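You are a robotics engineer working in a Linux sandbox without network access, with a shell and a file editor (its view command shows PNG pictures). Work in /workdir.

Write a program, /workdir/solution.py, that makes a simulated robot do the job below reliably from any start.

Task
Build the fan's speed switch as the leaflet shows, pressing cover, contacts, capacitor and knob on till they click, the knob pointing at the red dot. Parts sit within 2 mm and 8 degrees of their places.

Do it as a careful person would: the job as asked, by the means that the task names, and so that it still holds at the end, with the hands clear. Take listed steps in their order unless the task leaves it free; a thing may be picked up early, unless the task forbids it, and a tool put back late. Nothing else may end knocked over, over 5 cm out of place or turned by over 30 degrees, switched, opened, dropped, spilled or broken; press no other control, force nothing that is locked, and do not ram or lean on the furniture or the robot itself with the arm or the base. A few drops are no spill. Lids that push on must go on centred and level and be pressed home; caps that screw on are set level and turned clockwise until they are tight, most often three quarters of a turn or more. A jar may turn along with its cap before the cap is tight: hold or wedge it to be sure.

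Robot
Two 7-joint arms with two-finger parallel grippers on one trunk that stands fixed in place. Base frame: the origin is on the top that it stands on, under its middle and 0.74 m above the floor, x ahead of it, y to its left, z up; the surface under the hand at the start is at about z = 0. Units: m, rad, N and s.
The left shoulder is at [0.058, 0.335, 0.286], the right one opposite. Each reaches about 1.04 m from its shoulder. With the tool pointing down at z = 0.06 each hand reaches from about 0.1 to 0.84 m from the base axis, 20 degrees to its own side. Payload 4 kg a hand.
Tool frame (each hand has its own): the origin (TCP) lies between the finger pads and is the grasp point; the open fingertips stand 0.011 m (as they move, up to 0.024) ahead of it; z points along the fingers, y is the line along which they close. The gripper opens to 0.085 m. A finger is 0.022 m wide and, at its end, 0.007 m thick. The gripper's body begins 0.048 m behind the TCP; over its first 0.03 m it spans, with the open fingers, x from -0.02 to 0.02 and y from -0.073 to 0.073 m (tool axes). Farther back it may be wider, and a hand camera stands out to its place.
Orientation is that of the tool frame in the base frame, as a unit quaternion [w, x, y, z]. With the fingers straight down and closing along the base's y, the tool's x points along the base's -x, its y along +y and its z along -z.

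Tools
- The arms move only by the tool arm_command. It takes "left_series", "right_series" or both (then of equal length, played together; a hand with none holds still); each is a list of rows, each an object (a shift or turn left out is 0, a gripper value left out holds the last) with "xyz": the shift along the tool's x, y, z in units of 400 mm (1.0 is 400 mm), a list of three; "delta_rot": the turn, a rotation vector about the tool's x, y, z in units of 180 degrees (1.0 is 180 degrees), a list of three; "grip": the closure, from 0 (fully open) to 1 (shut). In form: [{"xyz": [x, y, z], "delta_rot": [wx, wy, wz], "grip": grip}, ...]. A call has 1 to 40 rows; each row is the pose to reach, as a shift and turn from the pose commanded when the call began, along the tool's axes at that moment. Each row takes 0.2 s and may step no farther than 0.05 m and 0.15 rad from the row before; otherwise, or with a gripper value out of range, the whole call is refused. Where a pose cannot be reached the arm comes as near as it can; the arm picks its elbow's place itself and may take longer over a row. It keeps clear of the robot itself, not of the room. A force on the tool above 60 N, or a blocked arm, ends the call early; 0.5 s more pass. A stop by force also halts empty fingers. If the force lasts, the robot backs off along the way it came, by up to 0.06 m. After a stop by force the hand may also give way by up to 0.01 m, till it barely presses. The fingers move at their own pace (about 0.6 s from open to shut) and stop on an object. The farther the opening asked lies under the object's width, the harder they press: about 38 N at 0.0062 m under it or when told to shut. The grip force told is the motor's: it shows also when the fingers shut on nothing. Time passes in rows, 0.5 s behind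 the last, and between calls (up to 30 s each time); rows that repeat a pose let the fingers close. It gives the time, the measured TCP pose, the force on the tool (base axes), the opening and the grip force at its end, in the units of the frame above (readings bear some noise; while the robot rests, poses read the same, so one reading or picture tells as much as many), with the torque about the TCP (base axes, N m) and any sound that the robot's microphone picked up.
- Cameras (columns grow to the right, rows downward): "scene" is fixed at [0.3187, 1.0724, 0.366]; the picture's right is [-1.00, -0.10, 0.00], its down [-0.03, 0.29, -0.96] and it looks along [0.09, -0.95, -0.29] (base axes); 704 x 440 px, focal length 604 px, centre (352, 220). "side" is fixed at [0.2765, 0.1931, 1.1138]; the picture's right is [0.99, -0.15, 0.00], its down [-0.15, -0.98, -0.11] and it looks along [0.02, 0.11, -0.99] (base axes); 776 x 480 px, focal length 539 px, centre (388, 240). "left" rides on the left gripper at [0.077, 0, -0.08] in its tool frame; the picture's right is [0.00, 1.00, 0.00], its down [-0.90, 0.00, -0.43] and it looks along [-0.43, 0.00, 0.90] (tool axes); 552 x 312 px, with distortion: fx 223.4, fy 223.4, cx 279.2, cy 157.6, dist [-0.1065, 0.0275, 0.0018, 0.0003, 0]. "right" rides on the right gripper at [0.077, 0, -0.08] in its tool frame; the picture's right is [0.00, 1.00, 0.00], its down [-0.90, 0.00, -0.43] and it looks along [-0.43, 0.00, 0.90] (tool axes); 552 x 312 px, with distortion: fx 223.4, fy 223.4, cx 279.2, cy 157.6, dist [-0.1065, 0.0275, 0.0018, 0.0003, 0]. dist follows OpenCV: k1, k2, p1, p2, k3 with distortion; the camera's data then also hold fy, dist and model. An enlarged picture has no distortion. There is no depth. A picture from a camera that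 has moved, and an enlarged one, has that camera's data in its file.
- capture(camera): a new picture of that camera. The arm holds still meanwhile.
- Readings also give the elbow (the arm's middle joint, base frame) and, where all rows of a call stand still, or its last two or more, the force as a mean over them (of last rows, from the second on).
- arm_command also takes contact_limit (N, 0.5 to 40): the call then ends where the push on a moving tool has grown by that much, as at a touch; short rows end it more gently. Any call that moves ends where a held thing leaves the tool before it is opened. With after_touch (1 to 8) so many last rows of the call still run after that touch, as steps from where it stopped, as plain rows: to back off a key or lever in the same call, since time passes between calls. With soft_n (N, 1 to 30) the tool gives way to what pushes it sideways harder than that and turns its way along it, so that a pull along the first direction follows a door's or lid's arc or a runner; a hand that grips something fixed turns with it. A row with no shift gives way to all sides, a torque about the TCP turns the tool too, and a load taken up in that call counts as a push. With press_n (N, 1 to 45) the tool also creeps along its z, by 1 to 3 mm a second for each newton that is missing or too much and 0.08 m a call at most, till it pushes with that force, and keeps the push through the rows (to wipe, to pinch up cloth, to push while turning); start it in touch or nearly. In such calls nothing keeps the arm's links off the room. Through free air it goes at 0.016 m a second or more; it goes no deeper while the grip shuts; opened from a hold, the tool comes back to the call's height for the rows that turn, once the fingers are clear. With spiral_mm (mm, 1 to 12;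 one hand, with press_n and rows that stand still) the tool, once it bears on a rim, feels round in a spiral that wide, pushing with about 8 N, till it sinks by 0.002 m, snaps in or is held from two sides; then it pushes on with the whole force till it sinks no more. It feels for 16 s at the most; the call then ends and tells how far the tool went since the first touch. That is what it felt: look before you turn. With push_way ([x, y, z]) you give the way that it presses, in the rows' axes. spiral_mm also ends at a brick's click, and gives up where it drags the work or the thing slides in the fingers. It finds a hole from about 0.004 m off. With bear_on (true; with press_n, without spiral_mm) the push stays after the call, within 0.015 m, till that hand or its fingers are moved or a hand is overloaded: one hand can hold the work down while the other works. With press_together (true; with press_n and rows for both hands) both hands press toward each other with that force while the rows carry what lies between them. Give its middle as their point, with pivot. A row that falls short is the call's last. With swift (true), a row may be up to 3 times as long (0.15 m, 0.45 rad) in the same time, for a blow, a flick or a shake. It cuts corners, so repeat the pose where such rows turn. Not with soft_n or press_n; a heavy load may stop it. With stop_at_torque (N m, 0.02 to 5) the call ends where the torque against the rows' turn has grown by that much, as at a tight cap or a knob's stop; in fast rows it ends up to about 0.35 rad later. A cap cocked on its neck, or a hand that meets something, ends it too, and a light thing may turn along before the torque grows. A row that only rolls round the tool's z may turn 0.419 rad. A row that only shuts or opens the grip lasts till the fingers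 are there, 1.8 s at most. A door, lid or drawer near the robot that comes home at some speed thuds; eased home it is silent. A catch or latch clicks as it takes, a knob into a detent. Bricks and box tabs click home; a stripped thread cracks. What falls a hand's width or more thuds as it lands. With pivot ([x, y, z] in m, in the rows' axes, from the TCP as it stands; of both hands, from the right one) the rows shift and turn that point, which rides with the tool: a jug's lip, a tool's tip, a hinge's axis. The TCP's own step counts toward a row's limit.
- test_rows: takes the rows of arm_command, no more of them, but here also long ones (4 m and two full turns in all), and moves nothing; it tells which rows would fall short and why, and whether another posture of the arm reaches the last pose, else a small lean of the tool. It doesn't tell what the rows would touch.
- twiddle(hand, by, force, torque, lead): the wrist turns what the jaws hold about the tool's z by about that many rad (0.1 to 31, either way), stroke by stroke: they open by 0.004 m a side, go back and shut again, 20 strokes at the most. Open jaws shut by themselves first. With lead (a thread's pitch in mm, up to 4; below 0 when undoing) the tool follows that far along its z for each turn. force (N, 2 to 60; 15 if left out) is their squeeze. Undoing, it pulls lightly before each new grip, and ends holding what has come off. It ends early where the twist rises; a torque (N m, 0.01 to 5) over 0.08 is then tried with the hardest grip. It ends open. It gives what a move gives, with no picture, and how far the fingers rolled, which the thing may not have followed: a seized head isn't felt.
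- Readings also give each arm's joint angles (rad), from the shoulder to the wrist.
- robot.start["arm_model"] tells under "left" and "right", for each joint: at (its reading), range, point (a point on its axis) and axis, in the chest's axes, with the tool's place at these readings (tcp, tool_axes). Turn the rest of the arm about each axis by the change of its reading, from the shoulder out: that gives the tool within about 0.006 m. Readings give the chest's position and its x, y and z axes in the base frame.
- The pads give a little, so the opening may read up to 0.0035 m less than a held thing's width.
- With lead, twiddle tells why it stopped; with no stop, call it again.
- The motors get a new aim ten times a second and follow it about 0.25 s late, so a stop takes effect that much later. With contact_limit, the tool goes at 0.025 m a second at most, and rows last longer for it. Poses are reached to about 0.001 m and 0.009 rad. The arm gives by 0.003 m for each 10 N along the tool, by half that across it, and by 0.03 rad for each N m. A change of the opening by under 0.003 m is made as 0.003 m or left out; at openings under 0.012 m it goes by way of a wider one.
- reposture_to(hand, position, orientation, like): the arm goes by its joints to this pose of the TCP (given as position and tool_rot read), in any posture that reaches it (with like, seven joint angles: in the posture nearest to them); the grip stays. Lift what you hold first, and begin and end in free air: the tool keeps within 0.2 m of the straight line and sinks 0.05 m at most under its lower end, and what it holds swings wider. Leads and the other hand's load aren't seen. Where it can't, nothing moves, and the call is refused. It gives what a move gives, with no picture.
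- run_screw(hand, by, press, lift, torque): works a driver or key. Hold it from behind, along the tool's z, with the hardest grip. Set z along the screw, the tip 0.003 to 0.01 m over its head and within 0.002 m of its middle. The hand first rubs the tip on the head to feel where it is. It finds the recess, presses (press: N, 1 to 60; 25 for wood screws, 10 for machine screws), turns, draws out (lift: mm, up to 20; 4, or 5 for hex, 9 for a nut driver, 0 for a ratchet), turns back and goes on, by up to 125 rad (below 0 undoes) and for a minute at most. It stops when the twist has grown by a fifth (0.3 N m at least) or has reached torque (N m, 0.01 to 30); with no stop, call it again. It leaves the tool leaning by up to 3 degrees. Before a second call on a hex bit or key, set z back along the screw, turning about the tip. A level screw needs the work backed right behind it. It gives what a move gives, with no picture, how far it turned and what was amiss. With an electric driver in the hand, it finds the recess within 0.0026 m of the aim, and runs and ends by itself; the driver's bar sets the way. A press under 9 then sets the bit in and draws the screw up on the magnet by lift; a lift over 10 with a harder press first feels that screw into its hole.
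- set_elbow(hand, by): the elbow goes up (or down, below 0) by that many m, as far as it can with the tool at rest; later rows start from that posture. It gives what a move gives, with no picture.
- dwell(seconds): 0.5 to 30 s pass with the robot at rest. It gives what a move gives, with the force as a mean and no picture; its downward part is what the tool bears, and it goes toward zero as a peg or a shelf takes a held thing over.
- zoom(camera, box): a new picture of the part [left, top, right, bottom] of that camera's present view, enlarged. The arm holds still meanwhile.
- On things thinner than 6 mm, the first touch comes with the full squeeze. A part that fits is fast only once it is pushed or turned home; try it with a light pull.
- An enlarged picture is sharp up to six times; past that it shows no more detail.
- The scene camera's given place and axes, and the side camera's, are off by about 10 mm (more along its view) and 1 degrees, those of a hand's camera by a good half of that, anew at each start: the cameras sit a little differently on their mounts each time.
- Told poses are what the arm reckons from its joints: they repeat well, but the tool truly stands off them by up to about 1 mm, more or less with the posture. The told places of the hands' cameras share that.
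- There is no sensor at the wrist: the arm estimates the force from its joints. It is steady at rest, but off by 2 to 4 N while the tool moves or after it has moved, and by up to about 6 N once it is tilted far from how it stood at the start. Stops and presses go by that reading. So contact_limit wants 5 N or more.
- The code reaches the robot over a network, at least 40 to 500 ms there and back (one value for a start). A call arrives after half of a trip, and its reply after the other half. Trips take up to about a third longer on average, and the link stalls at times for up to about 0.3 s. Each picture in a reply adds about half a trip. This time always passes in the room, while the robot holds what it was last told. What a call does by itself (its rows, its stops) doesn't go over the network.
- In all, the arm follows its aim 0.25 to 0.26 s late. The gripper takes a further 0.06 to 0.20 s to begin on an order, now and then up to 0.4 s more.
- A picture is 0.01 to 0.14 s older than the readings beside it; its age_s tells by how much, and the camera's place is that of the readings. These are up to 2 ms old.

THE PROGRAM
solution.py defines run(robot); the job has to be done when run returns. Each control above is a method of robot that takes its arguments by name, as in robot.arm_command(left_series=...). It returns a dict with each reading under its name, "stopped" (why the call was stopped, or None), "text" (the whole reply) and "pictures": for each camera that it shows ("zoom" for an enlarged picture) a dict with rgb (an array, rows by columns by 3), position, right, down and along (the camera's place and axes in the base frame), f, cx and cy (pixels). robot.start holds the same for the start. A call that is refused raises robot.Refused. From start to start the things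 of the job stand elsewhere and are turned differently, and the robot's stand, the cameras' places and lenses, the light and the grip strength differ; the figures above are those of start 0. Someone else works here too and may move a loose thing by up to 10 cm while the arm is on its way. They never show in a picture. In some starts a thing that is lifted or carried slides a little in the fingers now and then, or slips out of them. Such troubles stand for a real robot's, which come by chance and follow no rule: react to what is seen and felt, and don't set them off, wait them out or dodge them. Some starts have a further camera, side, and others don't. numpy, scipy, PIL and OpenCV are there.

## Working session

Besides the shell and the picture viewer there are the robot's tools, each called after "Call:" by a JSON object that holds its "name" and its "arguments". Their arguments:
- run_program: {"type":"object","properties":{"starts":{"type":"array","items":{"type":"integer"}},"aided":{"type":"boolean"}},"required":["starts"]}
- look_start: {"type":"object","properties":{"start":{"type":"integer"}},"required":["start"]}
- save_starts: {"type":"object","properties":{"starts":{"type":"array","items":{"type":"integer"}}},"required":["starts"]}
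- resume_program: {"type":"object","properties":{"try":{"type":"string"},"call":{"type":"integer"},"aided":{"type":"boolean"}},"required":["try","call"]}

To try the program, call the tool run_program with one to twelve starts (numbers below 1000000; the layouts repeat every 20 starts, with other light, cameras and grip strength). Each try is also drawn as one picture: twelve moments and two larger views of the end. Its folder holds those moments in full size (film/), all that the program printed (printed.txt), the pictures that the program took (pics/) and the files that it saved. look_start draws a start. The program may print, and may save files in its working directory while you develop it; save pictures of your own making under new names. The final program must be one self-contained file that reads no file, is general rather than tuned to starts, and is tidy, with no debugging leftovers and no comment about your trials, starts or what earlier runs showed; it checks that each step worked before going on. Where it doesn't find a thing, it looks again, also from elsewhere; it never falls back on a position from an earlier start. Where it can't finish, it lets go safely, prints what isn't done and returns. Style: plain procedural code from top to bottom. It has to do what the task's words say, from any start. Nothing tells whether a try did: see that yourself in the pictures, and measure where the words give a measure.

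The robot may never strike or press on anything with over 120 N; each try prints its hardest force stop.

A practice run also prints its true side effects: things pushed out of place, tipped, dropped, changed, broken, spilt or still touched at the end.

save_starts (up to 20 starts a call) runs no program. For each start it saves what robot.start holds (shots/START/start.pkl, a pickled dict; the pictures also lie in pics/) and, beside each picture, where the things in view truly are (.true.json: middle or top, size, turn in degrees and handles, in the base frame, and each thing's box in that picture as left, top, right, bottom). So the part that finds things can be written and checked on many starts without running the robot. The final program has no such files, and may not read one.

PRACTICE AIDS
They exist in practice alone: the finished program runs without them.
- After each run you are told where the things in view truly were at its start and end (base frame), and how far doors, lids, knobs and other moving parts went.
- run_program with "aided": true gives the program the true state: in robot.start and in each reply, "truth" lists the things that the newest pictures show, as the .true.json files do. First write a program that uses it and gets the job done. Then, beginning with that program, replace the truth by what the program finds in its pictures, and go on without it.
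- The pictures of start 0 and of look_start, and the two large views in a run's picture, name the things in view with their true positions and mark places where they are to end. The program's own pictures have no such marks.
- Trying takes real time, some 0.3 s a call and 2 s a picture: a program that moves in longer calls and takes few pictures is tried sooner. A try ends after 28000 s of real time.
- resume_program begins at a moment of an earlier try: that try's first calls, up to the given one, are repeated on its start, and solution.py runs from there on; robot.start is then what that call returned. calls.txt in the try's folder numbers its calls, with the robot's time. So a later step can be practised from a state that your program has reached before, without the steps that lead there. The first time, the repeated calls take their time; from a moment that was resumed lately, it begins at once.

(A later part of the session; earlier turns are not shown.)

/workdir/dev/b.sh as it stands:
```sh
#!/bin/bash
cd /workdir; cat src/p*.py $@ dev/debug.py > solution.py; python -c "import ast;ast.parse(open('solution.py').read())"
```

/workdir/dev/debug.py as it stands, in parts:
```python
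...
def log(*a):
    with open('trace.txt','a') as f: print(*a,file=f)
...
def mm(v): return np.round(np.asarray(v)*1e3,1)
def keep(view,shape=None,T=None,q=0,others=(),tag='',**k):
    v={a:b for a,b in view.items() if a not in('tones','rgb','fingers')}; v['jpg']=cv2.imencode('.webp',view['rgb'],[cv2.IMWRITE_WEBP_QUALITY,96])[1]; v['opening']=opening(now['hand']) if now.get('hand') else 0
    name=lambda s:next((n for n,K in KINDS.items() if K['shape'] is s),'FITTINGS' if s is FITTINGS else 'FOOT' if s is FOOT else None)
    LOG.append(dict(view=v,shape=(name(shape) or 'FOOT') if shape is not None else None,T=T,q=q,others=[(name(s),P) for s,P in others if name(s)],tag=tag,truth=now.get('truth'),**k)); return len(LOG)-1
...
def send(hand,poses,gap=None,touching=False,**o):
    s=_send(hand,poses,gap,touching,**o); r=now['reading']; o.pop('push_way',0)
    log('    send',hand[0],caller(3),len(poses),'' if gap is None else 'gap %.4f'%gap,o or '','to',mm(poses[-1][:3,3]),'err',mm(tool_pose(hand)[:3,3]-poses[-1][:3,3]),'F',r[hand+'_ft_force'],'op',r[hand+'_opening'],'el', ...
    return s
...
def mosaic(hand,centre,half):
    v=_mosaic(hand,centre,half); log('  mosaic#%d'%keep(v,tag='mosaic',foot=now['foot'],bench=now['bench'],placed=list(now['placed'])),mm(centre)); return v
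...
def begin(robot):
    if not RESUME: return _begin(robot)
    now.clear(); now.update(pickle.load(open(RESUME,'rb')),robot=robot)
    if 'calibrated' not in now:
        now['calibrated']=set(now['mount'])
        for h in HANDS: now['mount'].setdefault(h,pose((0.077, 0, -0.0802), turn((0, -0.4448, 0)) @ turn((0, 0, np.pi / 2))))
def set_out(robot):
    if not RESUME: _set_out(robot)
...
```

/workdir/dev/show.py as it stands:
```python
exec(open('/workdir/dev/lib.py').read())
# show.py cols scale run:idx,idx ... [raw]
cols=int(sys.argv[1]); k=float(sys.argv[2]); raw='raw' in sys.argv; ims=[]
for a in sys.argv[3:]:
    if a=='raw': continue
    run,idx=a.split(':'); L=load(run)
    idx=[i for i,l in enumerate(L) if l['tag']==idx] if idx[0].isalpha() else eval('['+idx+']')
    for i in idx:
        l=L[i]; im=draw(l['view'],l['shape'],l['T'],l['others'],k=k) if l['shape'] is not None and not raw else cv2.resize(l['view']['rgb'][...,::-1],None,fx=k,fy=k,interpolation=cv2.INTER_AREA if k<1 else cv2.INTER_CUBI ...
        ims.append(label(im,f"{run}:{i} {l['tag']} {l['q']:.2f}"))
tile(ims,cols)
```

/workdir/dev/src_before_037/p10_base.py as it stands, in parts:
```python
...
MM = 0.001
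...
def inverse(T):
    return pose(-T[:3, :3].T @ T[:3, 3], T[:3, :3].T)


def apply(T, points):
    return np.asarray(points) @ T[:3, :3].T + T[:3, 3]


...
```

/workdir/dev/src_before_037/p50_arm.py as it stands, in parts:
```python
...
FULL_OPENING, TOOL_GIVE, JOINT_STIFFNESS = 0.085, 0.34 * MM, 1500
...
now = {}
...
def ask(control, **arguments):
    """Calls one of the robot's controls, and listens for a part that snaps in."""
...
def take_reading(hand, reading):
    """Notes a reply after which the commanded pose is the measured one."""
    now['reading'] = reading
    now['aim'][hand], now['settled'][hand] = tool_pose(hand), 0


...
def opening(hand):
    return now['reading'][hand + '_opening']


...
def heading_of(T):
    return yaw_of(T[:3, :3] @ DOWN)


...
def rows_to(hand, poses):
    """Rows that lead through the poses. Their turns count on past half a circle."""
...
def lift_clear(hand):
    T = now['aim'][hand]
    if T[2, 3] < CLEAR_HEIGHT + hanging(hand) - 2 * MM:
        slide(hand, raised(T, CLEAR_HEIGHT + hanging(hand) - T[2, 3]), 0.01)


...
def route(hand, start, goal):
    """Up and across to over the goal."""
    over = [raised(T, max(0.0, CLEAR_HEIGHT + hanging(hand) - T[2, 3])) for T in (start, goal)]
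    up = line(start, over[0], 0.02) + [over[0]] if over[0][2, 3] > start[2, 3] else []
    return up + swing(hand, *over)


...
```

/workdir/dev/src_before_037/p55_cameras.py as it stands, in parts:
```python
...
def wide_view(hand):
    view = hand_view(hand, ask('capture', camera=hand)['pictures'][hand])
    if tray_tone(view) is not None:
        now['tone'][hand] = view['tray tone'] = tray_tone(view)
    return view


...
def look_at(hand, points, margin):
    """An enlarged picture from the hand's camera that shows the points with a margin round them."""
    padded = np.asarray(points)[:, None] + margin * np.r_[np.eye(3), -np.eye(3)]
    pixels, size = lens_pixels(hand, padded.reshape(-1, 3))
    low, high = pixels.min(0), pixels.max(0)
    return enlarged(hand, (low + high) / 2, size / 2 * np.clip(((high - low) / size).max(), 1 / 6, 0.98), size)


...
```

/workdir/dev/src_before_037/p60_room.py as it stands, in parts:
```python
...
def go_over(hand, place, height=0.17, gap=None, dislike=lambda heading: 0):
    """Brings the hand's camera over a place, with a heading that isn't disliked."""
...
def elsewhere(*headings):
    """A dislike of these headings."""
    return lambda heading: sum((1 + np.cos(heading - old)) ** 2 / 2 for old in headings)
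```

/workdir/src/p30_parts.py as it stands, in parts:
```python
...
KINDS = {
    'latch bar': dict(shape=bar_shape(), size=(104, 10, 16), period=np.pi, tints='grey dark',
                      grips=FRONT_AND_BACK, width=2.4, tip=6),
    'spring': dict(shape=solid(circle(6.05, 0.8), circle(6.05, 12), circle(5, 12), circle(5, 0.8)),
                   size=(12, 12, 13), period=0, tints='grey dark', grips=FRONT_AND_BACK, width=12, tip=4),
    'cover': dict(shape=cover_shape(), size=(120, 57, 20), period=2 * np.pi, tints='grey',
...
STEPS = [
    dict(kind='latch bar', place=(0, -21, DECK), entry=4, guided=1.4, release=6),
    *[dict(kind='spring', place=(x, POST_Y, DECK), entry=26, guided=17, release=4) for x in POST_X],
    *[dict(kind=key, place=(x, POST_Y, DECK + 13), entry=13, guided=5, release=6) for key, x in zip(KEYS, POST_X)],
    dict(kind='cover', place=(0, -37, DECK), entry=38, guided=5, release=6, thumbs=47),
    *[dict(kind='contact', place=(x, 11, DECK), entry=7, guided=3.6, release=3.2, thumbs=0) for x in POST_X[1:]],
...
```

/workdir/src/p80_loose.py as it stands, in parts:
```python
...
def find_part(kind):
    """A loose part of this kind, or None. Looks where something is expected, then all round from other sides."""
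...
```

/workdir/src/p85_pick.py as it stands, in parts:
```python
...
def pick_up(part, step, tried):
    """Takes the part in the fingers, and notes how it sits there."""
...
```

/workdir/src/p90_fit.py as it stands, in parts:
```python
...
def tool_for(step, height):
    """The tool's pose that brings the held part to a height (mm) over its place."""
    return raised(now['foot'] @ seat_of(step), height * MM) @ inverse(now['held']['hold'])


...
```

View /workdir/runs/039_start485/film.png

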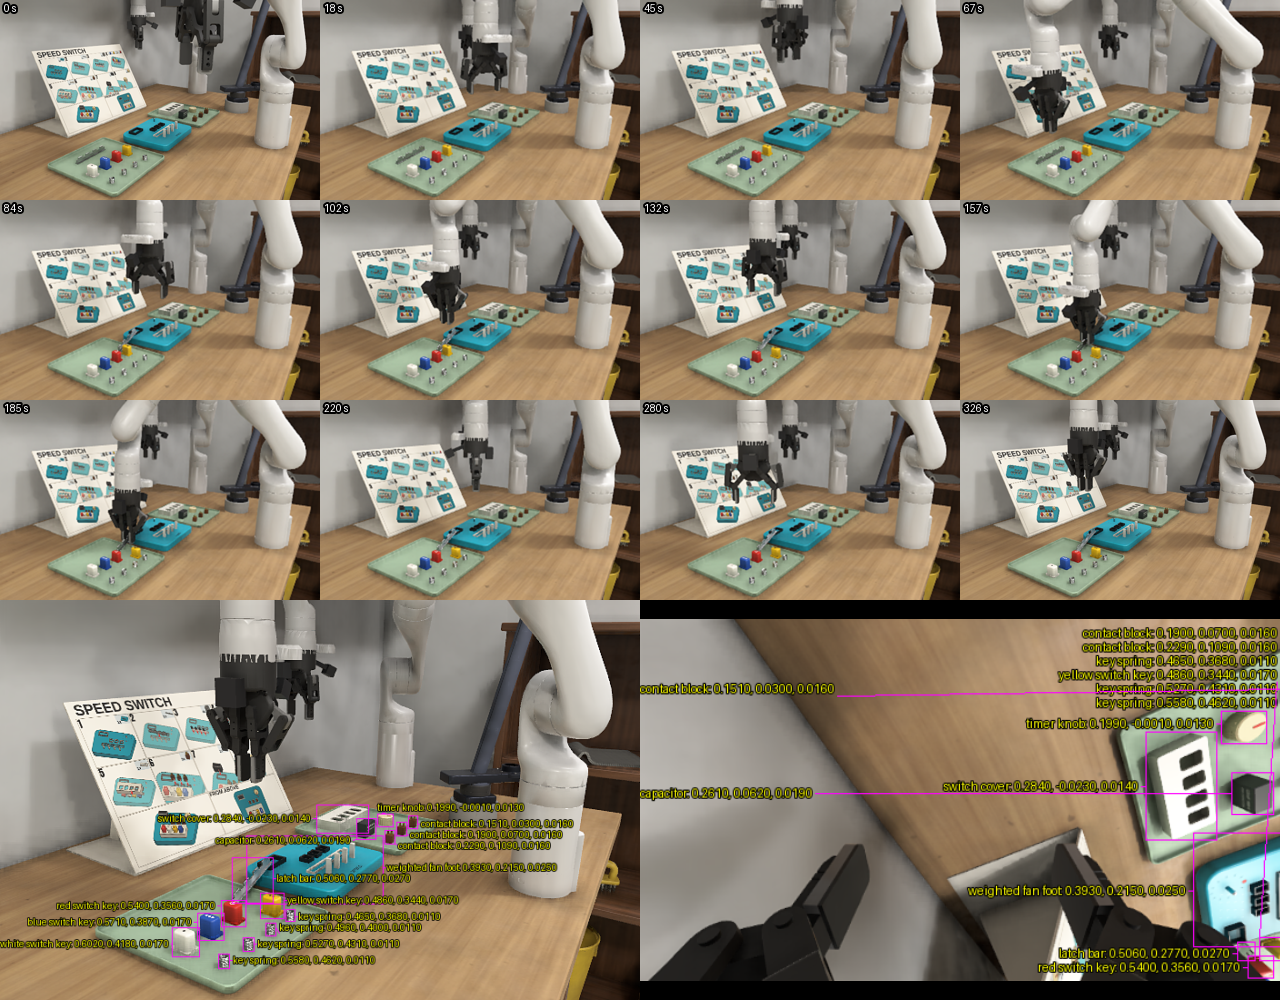

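```bash
cd /workdir; OMP_NUM_THREADS=1 python dev/show.py 3 1 039_start485:10,11,13,15,16,18 ; cp dev/m.png dev/m2.png; OMP_NUM_THREADS=1 python dev/show.py 2 1 039_start485:9,12; grep -l "left the tool" runs/*/trace.txt; grep -h "left the tool" runs/*/trace.txt | cut -c1-150
```

```text
runs/021_start40/trace.txt
runs/021_start54/trace.txt
runs/021_start58/trace.txt
runs/023_start47/trace.txt
runs/023_start74/trace.txt
runs/024_start401/trace.txt
runs/024_start404/trace.txt
runs/024_start407/trace.txt
runs/024_start418/trace.txt
runs/024_start419/trace.txt
runs/025_start424/trace.txt
runs/025_start434/trace.txt
runs/025_start437/trace.txt
runs/025_start439/trace.txt
runs/028_start440/trace.txt
runs/028_start441/trace.txt
runs/028_start443/trace.txt
runs/028_start445/trace.txt
runs/028_start458/trace.txt
runs/028_start459/trace.txt
runs/033_start445/trace.txt
runs/033_start459/trace.txt
runs/033_start461/trace.txt
runs/033_start462/trace.txt
runs/033_start477/trace.txt
runs/033_start478/trace.txt
runs/034_start460/trace.txt
runs/034_start466/trace.txt
runs/034_start469/trace.txt
runs/034_start475/trace.txt
runs/039_start480/trace.txt
runs/039_start481/trace.txt
runs/039_start483/trace.txt
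runs/039_start484/trace.txt
runs/039_start485/trace.txt
runs/039_start486/trace.txt
runs/039_start494/trace.txt
    send l lift_clear 6   to [321.  242.4 100. ] err [ -1.9   2.  -14.8] F [-1.2, 0.8, 0.1] op 0.0475 el [0.19 0.27 0.68] 0.02 q7 -0.96 ['stopped in r
    send r lift_clear 6   to [152.2 128.  100. ] err [  0.    1.3 -18.2] F [-0.8, -2.1, 1.6] op 0.0473 el [ 0.17 -0.09  0.62] 0.06 q7 -0.017 ['stopped
    send r lift_clear 6   to [ 338.1 -203.8  100. ] err [ -0.5  -0.4 -18.7] F [-2.3, -0.2, -1.3] op 0.0481 el [ 0.19 -0.21  0.67] 0.05 q7 -1.002 ['sto
    send l lift_clear 6   to [368.5 230.3 100. ] err [  1.3  -0.2 -17.9] F [-0.9, -0.4, -1.8] op 0.0476 el [0.22 0.27 0.67] 0.01 q7 -1.063 ['stopped i
    send r lift_clear 6   to [151.6 124.6 100. ] err [  0.1   0.2 -18.1] F [1.8, -0.3, 0.3] op 0.0472 el [ 0.14 -0.09  0.62] 0.03 q7 0.112 ['stopped i
    send l lift_clear 6   to [196.3 -78.6 100. ] err [  0.8   0.9 -18.6] F [0.4, 1.7, 0.1] op 0.0477 el [0.16  0.118 0.635] 0.03 q7 0.407 ['stopped in
    send l lift_clear 6   to [179.3 -84.9 100. ] err [ -0.3  -0.3 -16.9] F [1.3, 1.0, -0.9] op 0.0451 el [0.184 0.122 0.63 ] 0.06 q7 -0.087 ['stopped 
    send l lift_clear 6   to [367.4 229.1 100. ] err [ -0.2   0.1 -17.2] F [1.3, -0.2, 1.7] op 0.0468 el [0.227 0.284 0.669] 0.01 q7 -1.216 ['stopped 
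    send r lift_clear 6   to [ 336.2 -204.   100. ] err [  0.   -0.4 -17.3] F [-0.2, 1.4, -1.5] op 0.0474 el [ 0.187 -0.212  0.669] 0.05 q7 -0.991 ['s
    send l lift_clear 6   to [152.5 135.5 100. ] err [ -0.9  -0.8 -18.9] F [-0.5, 0.0, -0.1] op 0.0479 el [0.139 0.214 0.682] 0.03 q7 0.23 ['stopped i
    send l lift_clear 6   to [173.5 -83.5 100. ] err [  0.5  -0.8 -15. ] F [-1.9, 0.2, 0.9] op 0.0471 el [0.152 0.117 0.637] 0.03 q7 0.079 ['stopped i
    send r lift_clear 6   to [150.8 124.  100. ] err [  0.5  -0.4 -17.4] F [-0.6, 1.9, 0.1] op 0.0474 el [ 0.159 -0.093  0.619] 0.05 q7 0.019 ['stoppe
    send l lift_clear 6   to [ 194.8 -100.5  100. ] err [  0.    0.5 -16.3] F [-1.1, 0.1, 0.1] op 0.0473 el [0.154 0.105 0.629] 0.02 q7 0.185 ['head p
    send r lift_clear 7   to [151.4 124.4 100. ] err [  0.    0.  -20.2] F [-0.3, 0.0, -1.5] op 0.0473 el [ 0.118 -0.084  0.622] 0.01 q7 0.035 ['stopp
    send l lift_clear 6   to [315.6 244.4 100. ] err [ -0.7   0.7 -17. ] F [0.3, 1.3, -1.3] op 0.0472 el [0.19  0.265 0.681] 0.02 q7 -0.984 ['stopped 
    send l lift_clear 6   to [197.5 -78.3 100. ] err [ -0.1  -0.9 -15.9] F [0.6, 0.0, -0.7] op 0.0473 el [0.186 0.126 0.632] 0.05 q7 0.288 ['stopped i
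    send l lift_clear 6   to [329.2 237.5 100. ] err [  0.3  -0.8 -17.9] F [0.6, 1.2, -1.5] op 0.0473 el [0.202 0.269 0.677] 0.01 q7 -0.949 ['stopped 
    send l lift_clear 6   to [363.3 240.9 100. ] err [  0.1  -0.6 -16.8] F [0.2, -0.4, 1.0] op 0.0461 el [0.226 0.294 0.671] 0.01 q7 1.997 ['stopped i
    send r lift_clear 6   to [ 336.7 -205.2  100. ] err [ -0.6  -1.  -18.9] F [1.9, 0.2, -0.7] op 0.0471 el [ 0.19  -0.215  0.669] 0.05 q7 -1.0 ['stop
    send l lift_clear 6   to [151.7 135.  100. ] err [ -0.7  -0.7 -15.1] F [0.4, 2.2, -1.9] op 0.0472 el [0.116 0.211 0.686] 0.01 q7 0.379 ['stopped i
    send l lift_clear 6   to [363.7 240.7 100. ] err [  0.3  -0.8 -16.5] F [0.9, -0.4, 0.7] op 0.0449 el [0.214 0.255 0.67 ] 0.03 q7 -0.878 ['stopped 
    send l lift_clear 6   to [152.4 133.  100. ] err [  0.2   0.5 -15.7] F [1.2, 1.6, -0.8] op 0.0449 el [0.135 0.216 0.684] 0.03 q7 0.22 ['stopped in
    send l lift_clear 6   to [196.1 -77.2 100. ] err [ -1.   -0.9 -18.8] F [-0.8, 2.2, -0.7] op 0.0472 el [0.187 0.125 0.631] 0.06 q7 0.267 ['stopped 
    send l lift_clear 6   to [359.3 237.2 100. ] err [ -0.6   0.7 -22.5] F [-0.5, -0.6, 0.5] op 0.0469 el [0.221 0.264 0.669] 0.02 q7 -0.789 ['stopped
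    send l lift_clear 6   to [195.9 -99.2 100. ] err [ -0.2   0.6 -20.6] F [-0.5, 0.9, -1.4] op 0.0475 el [0.172 0.108 0.625] 0.04 q7 0.091 ['stopped 
    send r lift_clear 6   to [ 335.3 -204.5  100. ] err [  0.1  -0.2 -19.8] F [-0.7, -1.0, -1.8] op 0.0475 el [ 0.194 -0.22   0.669] 0.05 q7 -1.031 ['
    send l lift_clear 6   to [316.3 244.6 100. ] err [  0.9   0.2 -20.9] F [1.1, 0.8, -1.7] op 0.0471 el [0.196 0.267 0.679] 0.02 q7 -1.0 ['stopped in
    send l lift_clear 6   to [376.3 228.2 100. ] err [ -0.6   0.2 -18.5] F [-1.4, 0.7, -2.0] op 0.0473 el [0.223 0.252 0.666] 0.02 q7 -0.822 ['stopped
    send l lift_clear 6   to [341.4 243.4 100. ] err [  0.    0.5 -17.5] F [2.5, 0.6, -1.3] op 0.0471 el [0.206 0.263 0.675] 0.02 q7 -1.051 ['stopped 
    send l lift_clear 6   to [329.8 241.9 100. ] err [ -0.1  -0.5 -19.4] F [0.7, -1.0, 0.4] op 0.0473 el [0.204 0.272 0.677] 0.01 q7 -0.929 ['stopped 
    send l lift_clear 6   to [316.3 244.3 100. ] err [  0.    0.5 -17.6] F [-1.0, -0.4, -3.1] op 0.0473 el [0.198 0.287 0.681] 0.00 q7 -1.175 ['stoppe
    send l lift_clear 6   to [196.5 -78.2 100. ] err [ -0.1   0.  -19.3] F [-0.9, -1.9, 1.1] op 0.0472 el [0.185 0.125 0.631] 0.05 q7 0.272 ['stopped 
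    send l lift_clear 6   to [330.6 237.3 100. ] err [ -0.1   0.7 -16.7] F [0.6, 0.5, -1.5] op 0.0473 el [0.216 0.31  0.676] 0.03 q7 -1.262 ['stopped 
    send l lift_clear 6   to [177.  -86.2 100. ] err [  0.9   0.7 -19.5] F [0.4, -1.0, -0.4] op 0.048 el [0.149 0.112 0.634] 0.03 q7 0.07 ['stopped in
    send l hover 13   to [378.7 228.8 105.1] err [58.5 23.1 -0.5] F [1.0, 0.8, 0.5] op 0.0 el [0.239 0.256 0.66 ] 0.04 q7 -0.826 ['stopped in row 11 (
!!! TROUBLE travel a move was stopped: stopped in row 11 (left hand): the held thing left the tool; the commanded pose is now the measured one
    send l lift_clear 6   to [375.  228.5 100. ] err [  0.3   0.6 -17.7] F [-0.3, -2.9, -2.3] op 0.0471 el [0.237 0.296 0.666] 0.02 q7 -1.126 ['stoppe
    send r lift_clear 6   to [211.5 100.3 100. ] err [  1.3  -0.2 -24.7] F [-0.7, -0.1, 3.4] op 0.0444 el [ 0.145 -0.094  0.624] 0.00 q7 0.396 ['stopp
```

View /workdir/dev/m2.png

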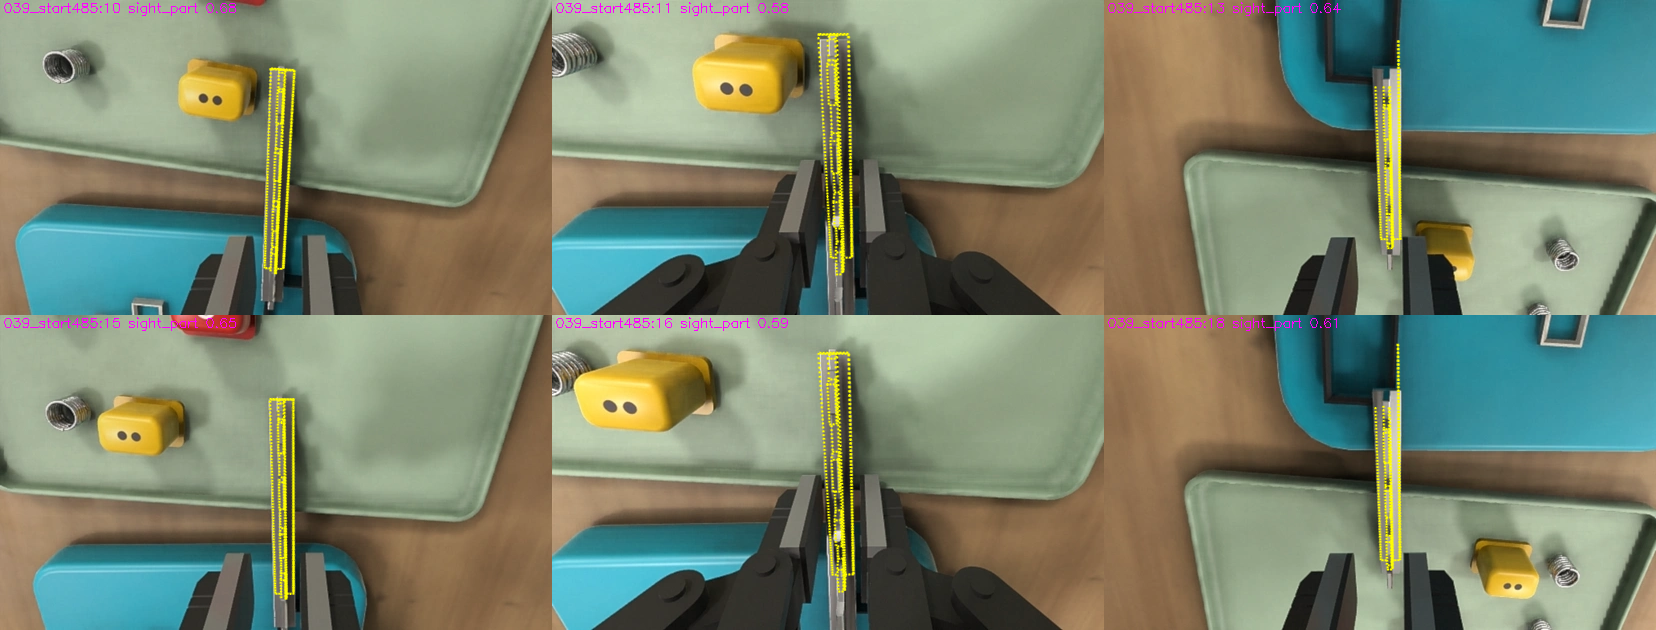

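View /workdir/dev/m.png

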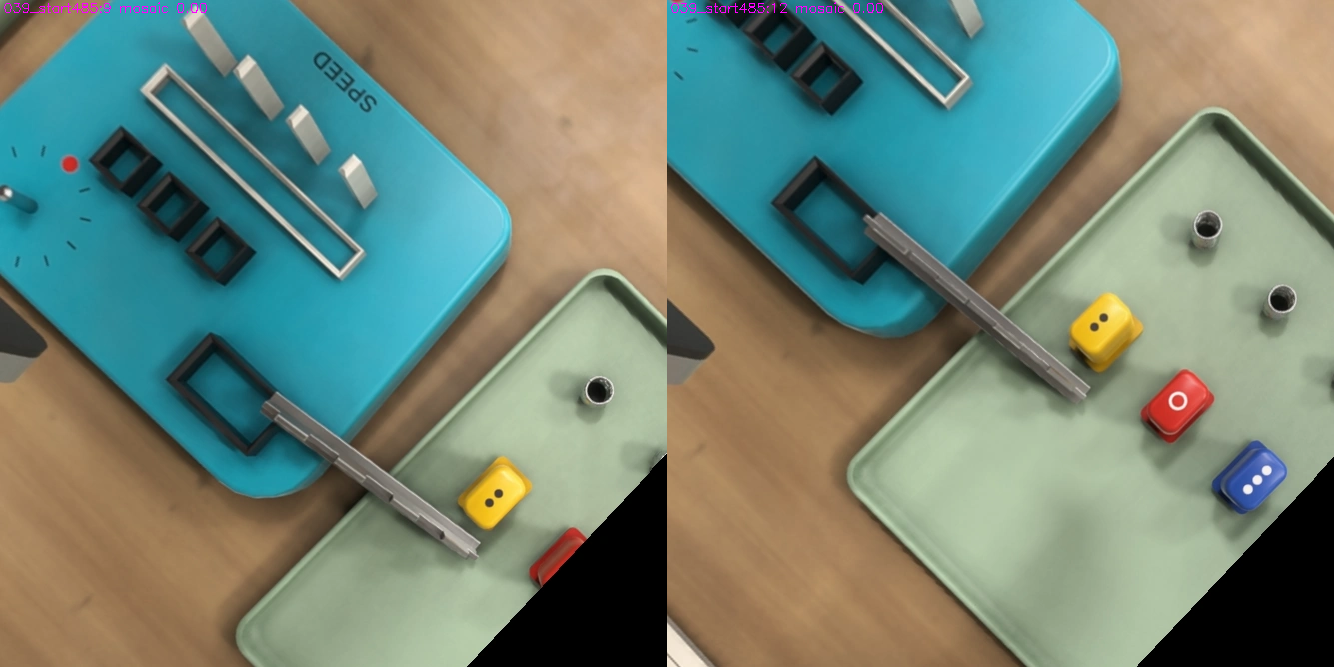

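```bash
cd /workdir; python - <<'E'
import glob,re,numpy as np,collections
n=0; runs=0
for d in sorted(glob.glob('runs/02[4-9]_*')+glob.glob('runs/03[0-49]_*')):
    try: L=open(d+'/trace.txt').read().split('\n')
    except: continue
    k=None; out=[]; c=0
    for l in L:
        if l.startswith('====='): k=' '.join(l.split()[1:3])
        m=re.match(r'\s+hold \[([^\]]*)\] \[([^\]]*)\]',l)
        if m:
            s=np.array(m[1].split(),float); r=np.array(m[2].split(),float); n+=1; c+=1
            if s[2]>1.5 or abs(r).max()>45 or abs(s[:2]).max()>1.8: out.append('%s %s %s'%(k,s,r))
    runs+=c>5
    if out: print(d[5:],out)
print(n,runs)
E
```

```text
024_start414 ['4 spring [-1.2 -0.1  1.8] [ -10.6 -114.8   -1.2]']
025_start421 ['10 contact [ 4.5 -0.1  3.3] [ -6.5 335.8  -5.8]', '10 contact [-1.3 -0.6  1.1] [ 13.  -85.4  -4.7]']
028_start448 ['13 capacitor [ 0.9 -0.1  2.2] [ 3.9 24.6  3.3]']
028_start458 ['14 knob [-0.5  0.1  1.6] [ -1.4 -10.    2.6]']
028_start459 ['7 yellow [0.1 0.2 2.7] [ 3.8 -0.6  0.7]', '13 capacitor [-1.2 -0.   1.9] [-2.  -4.1  5.7]']
033_start446 ['3 spring [-1.   0.2  0.2] [  5.7 -84.3   0.8]']
033_start461 ['1 spring [0.  0.  0.3] [ 7.3 90.7 -0.7]']
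033_start467 ['3 spring [-0.6 -0.1  0.2] [  4.5 -52.8  -0.7]']
034_start460 ['13 capacitor [ 0.2 -0.   3.4] [ -1.3 -10.4  -3.1]']
034_start463 ['2 spring [-1.   0.1  0. ] [ -0.4 -45.4  -0.3]', '6 white [-0.1 -0.1  2.2] [0.4 0.2 1.5]']
034_start466 ['3 spring [-1.1 -0.1  0.2] [  2.7 -46.7   0.2]', '8 blue [ 0.1 -0.1  2.2] [ 0.6 -8.5 -7.6]']
034_start473 ['2 spring [-0.1  0.1  0.6] [ 7.1 74.3 -0.6]']
034_start475 ['3 spring [-1.  -0.2  0. ] [  7.7 -87.7   0.3]', '13 capacitor [ 0.1 -0.2  1.7] [ 3.8 -1.7  8.1]']
039_start481 ['8 blue [ 0.1 -0.   1.6] [2.3 0.1 0.1]']
039_start482 ['1 spring [0.1 0.  0. ] [-1.1 68.2 -1.2]']
039_start483 ['7 yellow [-0.4 -0.   1.8] [-1.2  0.2  5.6]', '12 contact [-0.6  0.2  1.7] [-13.7  -0.7   0.4]']
039_start484 ['9 cover [-0.3  0.5  4.6] [ 7.7 -0.7 -6.5]']
835 55
```

```bash
cd /workdir; cat > dev/x_drop.py <<'E'

# experiment: drop each part on its way, look at it from three sides
def drop_on_way(hand,step,rng):
    poses=route(hand,now['aim'][hand],tool_for(step,step['entry']+12))
    k=rng.integers(2,len(poses)+1)
    if k>12:
        send(hand,poses[:k-8]); poses=poses[k-8:]; k=8
    poses=(poses+[poses[-1]]*3)[:k+3]
    rows=rows_to(hand,poses); rows[k-1]['grip']=float(np.clip(1-(opening(hand)+0.008)/FULL_OPENING,0,1))
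    r=ask('arm_command',**{hand+'_series':rows}); take_reading(hand,r)
    return poses[k-1][:3,3]
def run(robot):
    begin(robot); set_out(robot)
    rng=np.random.default_rng(int(abs(now['foot'][0,3])*1e7))
    for step in [STEPS[i] for i in (1,2,5,10,11,13,14,6,7,0,3,8,12,4,9)]:
        kind=step['kind']
        try:
            part=find_part(kind)
            if part is None: continue
            pick_up(part,step,[]); hand=now['hand']
            before=now.get('truth')
            at=drop_on_way(hand,step,rng); now['held']=None
            ask('dwell',seconds=1.5)
            go_over(hand,at,gap=FULL_OPENING)
            wide_view(hand)
            c=[t for t in now['truth'] if kind.split()[0] in t['name']]
            if not c: log('DROP',kind,'unseen'); continue
            t=min(c,key=lambda t:np.linalg.norm(np.array(t['centre'])[:2]-at[:2])+ .05*(t['tilt']<1))
            log('DROP',kind,'at',mm(at),'->',mm(t['centre']),'tilt',t['tilt'],'yaw',t['yaw'],'on foot',mm(apply(inverse(now['foot']),t['centre'])))
            keep(mosaic(hand,at,0.15),tag='drop_mosaic',kind=kind,true=t,foot=now['foot'],bench=now['bench'],at=at,loose=[dict(p) for p in now['loose']])
            heads=[]; c=np.array(t['centre'])
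            for i in range(3):
                go_over(hand,c,0.11,FULL_OPENING,elsewhere(*heads)); heads.append(heading_of(now['aim'][hand]))
                keep(look_at(hand,[c+rng.normal(0,.003,3)],(max(KINDS[kind]['size'])/2+20)*MM),tag='drop_view',kind=kind,true=t,foot=now['foot'],tone=now['tone'][hand])
        except Trouble as e: log('trouble',e); now['held']=None; lift_clear(now['hand'])
E
dev/b.sh dev/x_drop.py; python - <<'E'
import pickle,glob,json
print(open(glob.glob('/workdir/shots/0/pics/*left.true.json')[0]).read()[:1500])
E
```

```text
{"time_s": 0.0, "things": [{"name": "weighted fan foot", "centre": [0.346, 0.22, 0.025], "size": [0.197, 0.164, 0.05], "yaw": -131.0, "tilt": 0, "foot_top_z": [0.0, 0.05], "box": [-6, -4, 102, 140]}, {"name": "key spring", "centre": [0.536, 0.464, 0.011], "size": [0.013, 0.012, 0.013], "yaw": -118.0, "tilt": 0, "foot_top_z": [0.004, 0.017], "box": [193, 173, 203, 182]}, {"name": "red switch key", "centre": [0.549, 0.357, 0.017], "size": [0.02, 0.029, 0.025], "yaw": -118.0, "tilt": 0, "foot_top_z": [0.004, 0.029], "box": [130, 173, 150, 194]}, {"name": "key spring", "centre": [0.515, 0.426, 0.011], "size": [0.013, 0.012, 0.013], "yaw": -118.0, "tilt": 0, "foot_top_z": [0.004, 0.017], "box": [169, 161, 178, 171]}, {"name": "white switch key", "centre": [0.59, 0.435, 0.017], "size": [0.02, 0.029, 0.025], "yaw": -118.0, "tilt": 0, "foot_top_z": [0.004, 0.029], "box": [179, 193, 195, 215]}, {"name": "key spring", "centre": [0.494, 0.387, 0.011], "size": [0.013, 0.012, 0.013], "yaw": -118.0, "tilt": 0, "foot_top_z": [0.004, 0.017], "box": [144, 150, 155, 160]}, {"name": "yellow switch key", "centre": [0.528, 0.319, 0.017], "size": [0.02, 0.029, 0.025], "yaw": -118.0, "tilt": 0, "foot_top_z": [0.004, 0.029], "box": [106, 162,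 126, 184]}, {"name": "key spring", "centre": [0.473, 0.348, 0.011], "size": [0.013, 0.012, 0.013], "yaw": -118.0, "tilt": 0, "foot_top_z": [0.004, 0.017], "box": [118, 139, 129, 148]}, {"name": "blue switch key", "centre": [0.57, 0.396, 0.017], "size": [0.02, 0
```

Call:
{"name": "run_program", "arguments": {"starts": [500,501,503,518], "aided": true}}

```text
start 500: the program ran to its end; ended at 644 s after 552 calls; force stops 0; side effects: none; picture: runs/040_start500/film.png
truly, at the start (base frame, m): weighted fan foot middle [0.346, 0.22, 0.025], turned -131.0 degrees; key spring middle [0.536, 0.464, 0.011], turned -118.0 degrees; red switch key middle [0.549, 0.357, 0.017], turned -118.0 degrees; key spring middle [0.515, 0.426, 0.011], turned -118.0 degrees; white switch key middle [0.59, 0.435, 0.017], turned -118.0 degrees; key spring middle [0.494, 0.387, 0.011], turned -118.0 degrees; yellow switch key middle [0.528, 0.319, 0.017], turned -118.0 degrees; key spring middle [0.473, 0.348, 0.011], turned -118.0 degrees; blue switch key middle [0.57, 0.396, 0.017], turned -118.0 degrees; latch bar middle [0.622, 0.343, 0.012], turned -118.0 degrees; contact block middle [0.211, 0.115, 0.016], turned -135.0 degrees; contact block middle [0.172, 0.076, 0.016], turned -135.0 degrees; contact block middle [0.132, 0.036, 0.016], turned -135.0 degrees; switch cover middle [0.265, -0.018, 0.014], turned -135.0 degrees; capacitor middle [0.243, 0.067, 0.019], turned -135.0 degrees; timer knob middle [0.18, 0.005, 0.013], turned -135.0 degrees
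truly, at the end (base frame, m): weighted fan foot middle [0.346, 0.22, 0.025], turned -131.0 degrees; key spring middle [0.536, 0.464, 0.011], turned -118.0 degrees; red switch key middle [0.432, 0.269, 0.033], turned 67.0 degrees; key spring middle [0.515, 0.426, 0.011], turned -118.0 degrees; white switch key middle [0.589, 0.435, 0.017], turned -117.0 degrees; key spring middle [0.488, 0.343, 0.011], turned -107.0 degrees; yellow switch key middle [0.55, 0.306, 0.017], turned -119.0 degrees; key spring middle [0.465, 0.345, 0.011], turned -104.0 degrees; blue switch key middle [0.374, 0.274, 0.039], turned -146.0 degrees; latch bar middle [0.636, 0.337, 0.007], turned -115.0 degrees; contact block middle [0.286, 0.157, 0.036], turned -125.0 degrees; contact block middle [0.235, 0.176, 0.007], turned -154.0 degrees; contact block middle [0.252, 0.126, 0.016], turned -132.0 degrees; switch cover middle [0.28, 0.144, 0.033], turned -134.0 degrees; capacitor middle [0.191, 0.118, 0.014], turned -135.0 degrees; timer knob middle [0.18, 0.006, 0.013], turned -139.0 degrees

start 501: the program ran to its end; ended at 710 s after 554 calls; force stops 0; side effects: none; picture: runs/040_start501/film.png
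truly, at the start (base frame, m): weighted fan foot middle [0.232, -0.088, 0.025], turned -101.0 degrees; key spring middle [0.155, 0.219, 0.011], turned -88.0 degrees; red switch key middle [0.219, 0.133, 0.017], turned -88.0 degrees; key spring middle [0.156, 0.175, 0.011], turned -88.0 degrees; white switch key middle [0.217, 0.221, 0.017], turned -88.0 degrees; key spring middle [0.157, 0.131, 0.011], turned -88.0 degrees; yellow switch key middle [0.221, 0.089, 0.017], turned -88.0 degrees; key spring middle [0.159, 0.087, 0.011], turned -88.0 degrees; blue switch key middle [0.218, 0.177, 0.017], turned -88.0 degrees; latch bar middle [0.291, 0.158, 0.012], turned -88.0 degrees; contact block middle [0.168, -0.269, 0.016], turned -90.0 degrees; contact block middle [0.168, -0.325, 0.016], turned -90.0 degrees; contact block middle [0.168, -0.381, 0.016], turned -90.0 degrees; switch cover middle [0.3, -0.325, 0.014], turned -90.0 degrees; capacitor middle [0.224, -0.281, 0.019], turned -90.0 degrees; timer knob middle [0.224, -0.369, 0.013], turned -90.0 degrees
truly, at the end (base frame, m): weighted fan foot middle [0.232, -0.088, 0.025], turned -101.0 degrees; key spring middle [0.189, -0.003, 0.031], turned -130.0 degrees; red switch key middle [0.218, 0.136, 0.017], turned -87.0 degrees; key spring middle [0.156, 0.175, 0.011], turned -84.0 degrees; white switch key middle [0.157, 0.032, 0.013], turned -145.0 degrees; key spring middle [0.196, -0.027, 0.031], turned -103.0 degrees; yellow switch key middle [0.219, 0.034, 0.009], turned 94.0 degrees; key spring middle [0.186, 0.059, 0.011], turned -83.0 degrees; blue switch key middle [0.206, 0.075, 0.017], turned -91.0 degrees; latch bar middle [0.273, 0.11, 0.012], turned -87.0 degrees; contact block middle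 [0.085, -0.283, 0.006], turned 150.0 degrees; contact block middle [0.16, -0.244, 0.016], turned -52.0 degrees; contact block middle [0.137, -0.408, 0.011], turned 155.0 degrees; switch cover middle [0.304, -0.326, 0.014], turned -88.0 degrees; capacitor middle [0.227, -0.27, 0.014], turned 57.0 degrees; timer knob middle [0.32, -0.239, 0.013], turned 153.0 degrees

start 503: the program ran to its end; ended at 791 s after 510 calls; force stops 0; side effects: none; picture: runs/040_start503/film.png
truly, at the start (base frame, m): weighted fan foot middle [0.357, 0.211, 0.025], turned -137.0 degrees; key spring middle [0.586, 0.448, 0.011], turned -138.0 degrees; red switch key middle [0.562, 0.343, 0.017], turned -138.0 degrees; key spring middle [0.553, 0.418, 0.011], turned -138.0 degrees; white switch key middle [0.627, 0.402, 0.017], turned -138.0 degrees; key spring middle [0.52, 0.389, 0.011], turned -138.0 degrees; yellow switch key middle [0.529, 0.313, 0.017], turned -138.0 degrees; key spring middle [0.488, 0.359, 0.011], turned -138.0 degrees; blue switch key middle [0.595, 0.372, 0.017], turned -138.0 degrees; latch bar middle [0.627, 0.304, 0.012], turned -138.0 degrees; contact block middle [0.225, 0.1, 0.016], turned -136.0 degrees; contact block middle [0.185, 0.061, 0.016], turned -136.0 degrees; contact block middle [0.145, 0.022, 0.016], turned -136.0 degrees; switch cover middle [0.278, -0.033, 0.014], turned -136.0 degrees; capacitor middle [0.256, 0.052, 0.019], turned -136.0 degrees; timer knob middle [0.193, -0.01, 0.013], turned -136.0 degrees
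truly, at the end (base frame, m): weighted fan foot middle [0.357, 0.211, 0.025], turned -137.0 degrees; key spring middle [0.585, 0.448, 0.011], turned -159.0 degrees; red switch key middle [0.564, 0.307, 0.013], turned 147.0 degrees; key spring middle [0.373, 0.278, 0.031], turned 16.0 degrees; white switch key middle [0.627, 0.402, 0.017], turned -137.0 degrees; key spring middle [0.437, 0.335, 0.007], turned -137.0 degrees; yellow switch key middle [0.529, 0.313, 0.017], turned -138.0 degrees; key spring middle [0.464, 0.342, 0.011], turned -140.0 degrees; blue switch key middle [0.547, 0.343, 0.017], turned -134.0 degrees; latch bar middle [0.487, 0.225, 0.008], turned -91.0 degrees; contact block middle [0.406, 0.251, 0.03], turned 155.0 degrees; contact block middle [0.326, 0.164, 0.036], turned -138.0 degrees; contact block middle [0.146, 0.023, 0.016], turned -133.0 degrees; switch cover middle [0.24, 0.116, 0.024], turned -135.0 degrees; capacitor middle [0.309, 0.037, 0.019], turned 173.0 degrees; timer knob middle [0.195, -0.009, 0.013], turned -137.0 degrees

start 518: the program ran to its end; ended at 579 s after 506 calls; force stops 0; side effects: none; picture: runs/040_start518/film.png
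truly, at the start (base frame, m): weighted fan foot middle [0.368, -0.184, 0.025], turned -56.0 degrees; key spring middle [0.127, 0.005, 0.011], turned -44.0 degrees; red switch key middle [0.234, -0.011, 0.017], turned -44.0 degrees; key spring middle [0.159, -0.025, 0.011], turned -44.0 degrees; white switch key middle [0.17, 0.05, 0.017], turned -44.0 degrees; key spring middle [0.191, -0.056, 0.011], turned -44.0 degrees; yellow switch key middle [0.266, -0.041, 0.017], turned -44.0 degrees; key spring middle [0.223, -0.086, 0.011], turned -44.0 degrees; blue switch key middle [0.202, 0.019, 0.017], turned -44.0 degrees; latch bar middle [0.267, 0.056, 0.012], turned -44.0 degrees; contact block middle [0.447, -0.357, 0.016], turned -46.0 degrees; contact block middle [0.486, -0.397, 0.016], turned -46.0 degrees; contact block middle [0.525, -0.437, 0.016], turned -46.0 degrees; switch cover middle [0.581, -0.305, 0.014], turned -46.0 degrees; capacitor middle [0.496, -0.326, 0.019], turned -46.0 degrees; timer knob middle [0.557, -0.389, 0.013], turned -46.0 degrees
truly, at the end (base frame, m): weighted fan foot middle [0.368, -0.184, 0.025], turned -56.0 degrees; key spring middle [0.127, 0.005, 0.011], turned -44.0 degrees; red switch key middle [0.286, -0.135, 0.037], turned -64.0 degrees; key spring middle [0.315, -0.186, 0.031], turned -163.0 degrees; white switch key middle [0.17, 0.048, 0.017], turned -43.0 degrees; key spring middle [0.346, -0.234, 0.031], turned -149.0 degrees; yellow switch key middle [0.285, -0.102, 0.013], turned -37.0 degrees; key spring middle [0.31, -0.2, 0.03], turned 164.0 degrees; blue switch key middle [0.298, -0.153, 0.04], turned -67.0 degrees; latch bar middle [0.275, 0.041, 0.012], turned -43.0 degrees; contact block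 middle [0.411, -0.26, 0.036], turned -55.0 degrees; contact block middle [0.486, -0.397, 0.016], turned -42.0 degrees; contact block middle [0.407, -0.523, 0.012], turned -42.0 degrees; switch cover middle [0.394, -0.255, 0.04], turned -75.0 degrees; capacitor middle [0.42, -0.191, 0.039], turned -61.0 degrees; timer knob middle [0.457, -0.226, 0.033], turned -54.0 degrees
```

```bash
cd /workdir; for r in runs/040_*; do echo $r; grep "^DROP\|^trouble\|Error" $r/trace.txt | sed -E 's/ +/ /g'; done
```

```text
runs/040_start500
DROP spring at [455.9 338.5 102.8] -> [467. 347. 11.] tilt 0 yaw -105.0 on foot [-175.3 6.7 11. ]
trouble the spring is not where it was
DROP red key at [428.5 311.6 109.2] -> [432. 269. 33.] tilt 97 yaw 66.0 on foot [-93.5 31.5 33. ]
DROP contact at [287.7 168.3 109.3] -> [284. 158. 36.] tilt 0 yaw -126.0 on foot [87.4 -7.2 36. ]
DROP contact at [271.5 148. 109.4] -> [235. 176. 7.] tilt 90 yaw -154.0 on foot [106. -56. 7.]
DROP capacitor at [242. 66.9 112.2] -> [191. 118. 14.] tilt 90 yaw -135.0 on foot [178.6 -51.1 14. ]
DROP knob at [180.3 4.2 104.2] -> [180. 6. 13.] tilt 0 yaw -139.0 on foot [270.3 14.1 13. ]
DROP white key at [590.7 434.6 108.2] -> [589. 435. 17.] tilt 0 yaw -117.0 on foot [-321.8 40.9 17. ]
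DROP yellow key at [527.7 318.2 90.9] -> [550. 306. 17.] tilt 96 yaw -119.0 on foot [-198.9 96.2 17. ]
DROP latch bar at [622.8 342. 105.3] -> [636. 337. 7.] tilt 106 yaw -115.0 on foot [-278.8 140.7 7. ]
DROP spring at [447. 333. 102.2] -> [465. 345. 11.] tilt 0 yaw -104.0 on foot [-172.5 6.5 11. ]
DROP blue key at [372.2 272.3 109.2] -> [374. 274. 39.] tilt 19 yaw -146.0 on foot [-59.2 -15.5 39. ]
DROP contact at [255.4 127.7 109.4] -> [235. 176. 7.] tilt 90 yaw -154.0 on foot [106. -56. 7.]
DROP spring at [488.5 342.6 67.1] -> [488. 343. 11.] tilt 0 yaw -107.0 on foot [-186.1 25.2 11. ]
DROP cover at [298.6 145.3 105.1] -> [280. 144. 33.] tilt 19 yaw -134.0 on foot [100.5 -1.1 33. ]
runs/040_start501
DROP spring at [196.6 -41.3 102.5] -> [196. -27. 31.] tilt 0 yaw -103.0 on foot [-53.4 -48.4 31. ]
DROP spring at [156.4 175.1 102.7] -> [156. 175. 11.] tilt 0 yaw -84.0 on foot [-244. -126.5 11. ]
DROP red key at [219.2 133. 109.3] -> [218. 136. 17.] tilt 0 yaw -87.0 on foot [-217.6 -58.2 17. ]
DROP contact at [ 205.9 -328.8 109.7] -> [ 168. -325. 16.] tilt 0 yaw -90.0 on foot [244.5 -18.5 16. ]
DROP contact at [ 191.7 -261.7 110.4] -> [ 184. -271. 16.] tilt 0 yaw -93.0 on foot [188.4 -13.2 16. ]
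DROP capacitor at [ 241.3 -221.3 111.9] -> [ 227. -270. 14.] tilt 90 yaw 57.0 on foot [179.2 28.8 14. ]
DROP knob at [ 251.1 -249.2 104. ] -> [ 320. -239. 13.] tilt 0 yaw 153.0 on foot [130.8 114.1 13. ]
DROP white key at [199.9 29.4 109.8] -> [157. 32. 13.] tilt 180 yaw -145.0 on foot [-103.7 -98. 13. ]
DROP yellow key at [209.6 28.1 109.2] -> [219. 34. 9.] tilt 96 yaw 94.0 on foot [-117.6 -37.5 9. ]
DROP latch bar at [271.1 96.7 105.2] -> [273. 110. 12.] tilt 0 yaw -87.0 on foot [-202.6 0.8 12. ]
DROP spring at [187.1 33. 103. ] -> [186. 59. 11.] tilt 0 yaw -83.0 on foot [-135.8 -74.7 11. ]
DROP blue key at [205.9 78.6 108.4] -> [206. 75. 17.] tilt 0 yaw -91.0 on foot [-155.3 -58.2 17. ]
DROP contact at [ 181.7 -240.8 108.7] -> [ 160. -244. 16.] tilt 180 yaw -52.0 on foot [166.6 -41.9 16. ]
DROP spring at [188.4 -24.7 103.2] -> [196. -27. 31.] tilt 0 yaw -103.0 on foot [-53.3 -48.4 31. ]
DROP cover at [ 300.3 -325. 104.7] -> [ 304. -326. 14.] tilt 0 yaw -88.0 on foot [219.3 115.2 14. ]
runs/040_start503
DROP spring at [447.2 331.6 102.9] -> [464. 342. 11.] tilt 0 yaw -140.0 on foot [-167.7 -23.6 11. ]
DROP spring at [391. 292.2 102.6] -> [437. 335. 7.] tilt 0 yaw -137.0 on foot [-143.2 -37. 7. ]
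DROP red key at [562.3 343.1 109.3] -> [564. 307. 13.] tilt 96 yaw 147.0 on foot [-216.6 70.3 13. ]
DROP contact at [145.2 22.4 73.8] -> [146. 23. 16.] tilt 0 yaw -133.0 on foot [282.5 -9. 16. ]
DROP contact at [356.1 192.9 109.3] -> [413. 248. 30.] tilt 90 yaw 96.0 on foot [-66.2 9.9 30. ]
DROP capacitor at [281.2 74.6 112.3] -> [309. 37. 19.] tilt 180 yaw 173.0 on foot [154.1 92.5 19. ]
DROP knob at [193.3 -10.1 68.2] -> [195. -9. 13.] tilt 0 yaw -137.0 on foot [268.7 47.9 13. ]
DROP white key at [627.4 402.3 73.3] -> [627. 402. 17.] tilt 0 yaw -137.0 on foot [-327.6 44.3 17. ]
trouble the fingers met something on their way down to the yellow key
DROP latch bar at [406.5 242.6 106.1] -> [487. 225. 8.] tilt 0 yaw -91.0 on foot [-104.3 77.4 8. ]
DROP spring at [344.2 254.6 102.6] -> [373. 278. 31.] tilt 180 yaw 16.0 on foot [-57.6 -39.3 31. ]
DROP blue key at [535.6 341.4 108.8] -> [547. 343. 17.] tilt 0 yaw -134.0 on foot [-228.9 32.5 17. ]
DROP contact at [337.7 174.6 110. ] -> [326. 164. 36.] tilt 0 yaw -138.0 on foot [54.7 11.6 36. ]
DROP spring at [585.9 447.8 102. ] -> [585. 448. 11.] tilt 0 yaw -159.0 on foot [-328.5 -18. 11. ]
DROP cover at [299.5 65.8 105.5] -> [240. 116. 24.] tilt 170 yaw -135.0 on foot [150.3 -12.4 24. ]
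runs/040_start518
trouble the spring is not where it was
DROP spring at [ 315.9 -187.6 103. ] -> [ 315. -186. 31.] tilt 0 yaw -163.0 on foot [-28.7 -45.2 31. ]
DROP red key at [ 296.7 -150. 109.1] -> [ 294. -143. 37.] tilt 0 yaw -48.0 on foot [-76. -37.7 37. ]
DROP contact at [ 507.8 -407. 109.3] -> [ 486. -397. 16.] tilt 0 yaw -46.0 on foot [242.2 -25.9 16. ]
DROP contact at [ 405.4 -244.6 109. ] -> [ 411. -260. 36.] tilt 0 yaw -55.0 on foot [86.9 -8.9 36. ]
DROP capacitor at [ 436.3 -218.3 112.8] -> [ 419. -192. 39.] tilt 0 yaw -59.0 on foot [35.8 36.7 39. ]
DROP knob at [ 443.3 -202. 104. ] -> [ 457. -226. 33.] tilt 0 yaw -54.0 on foot [85.4 48.3 33. ]
DROP white key at [170. 49.8 73.6] -> [170. 48. 17.] tilt 0 yaw -43.0 on foot [-303.6 -29.9 17. ]
DROP yellow key at [ 290.5 -101.3 109.3] -> [ 285. -102. 13.] tilt 0 yaw -37.0 on foot [-114.7 -21.6 13. ]
DROP latch bar at [277.9 24.8 105.3] -> [275. 41. 12.] tilt 0 yaw -43.0 on foot [-237.7 52.1 12. ]
DROP spring at [ 316.6 -194.2 103.2] -> [ 310. -200. 30.] tilt 90 yaw 164.0 on foot [-20.1 -57.3 30. ]
DROP blue key at [ 320.3 -183.8 109. ] -> [ 298. -153. 40.] tilt 49 yaw -67.0 on foot [-65.5 -40.2 40. ]
DROP contact at [ 486.4 -397.1 109.5] -> [ 486. -397. 16.] tilt 0 yaw -42.0 on foot [242.2 -25.9 16. ]
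DROP spring at [ 354.4 -242.1 102.4] -> [ 310. -200. 30.] tilt 90 yaw 164.0 on foot [-20.1 -57.3 30. ]
DROP cover at [ 399.2 -230.6 104.8] -> [ 394. -255. 40.] tilt 9 yaw -75.0 on foot [ 73.1 -19.9 40. ]
```

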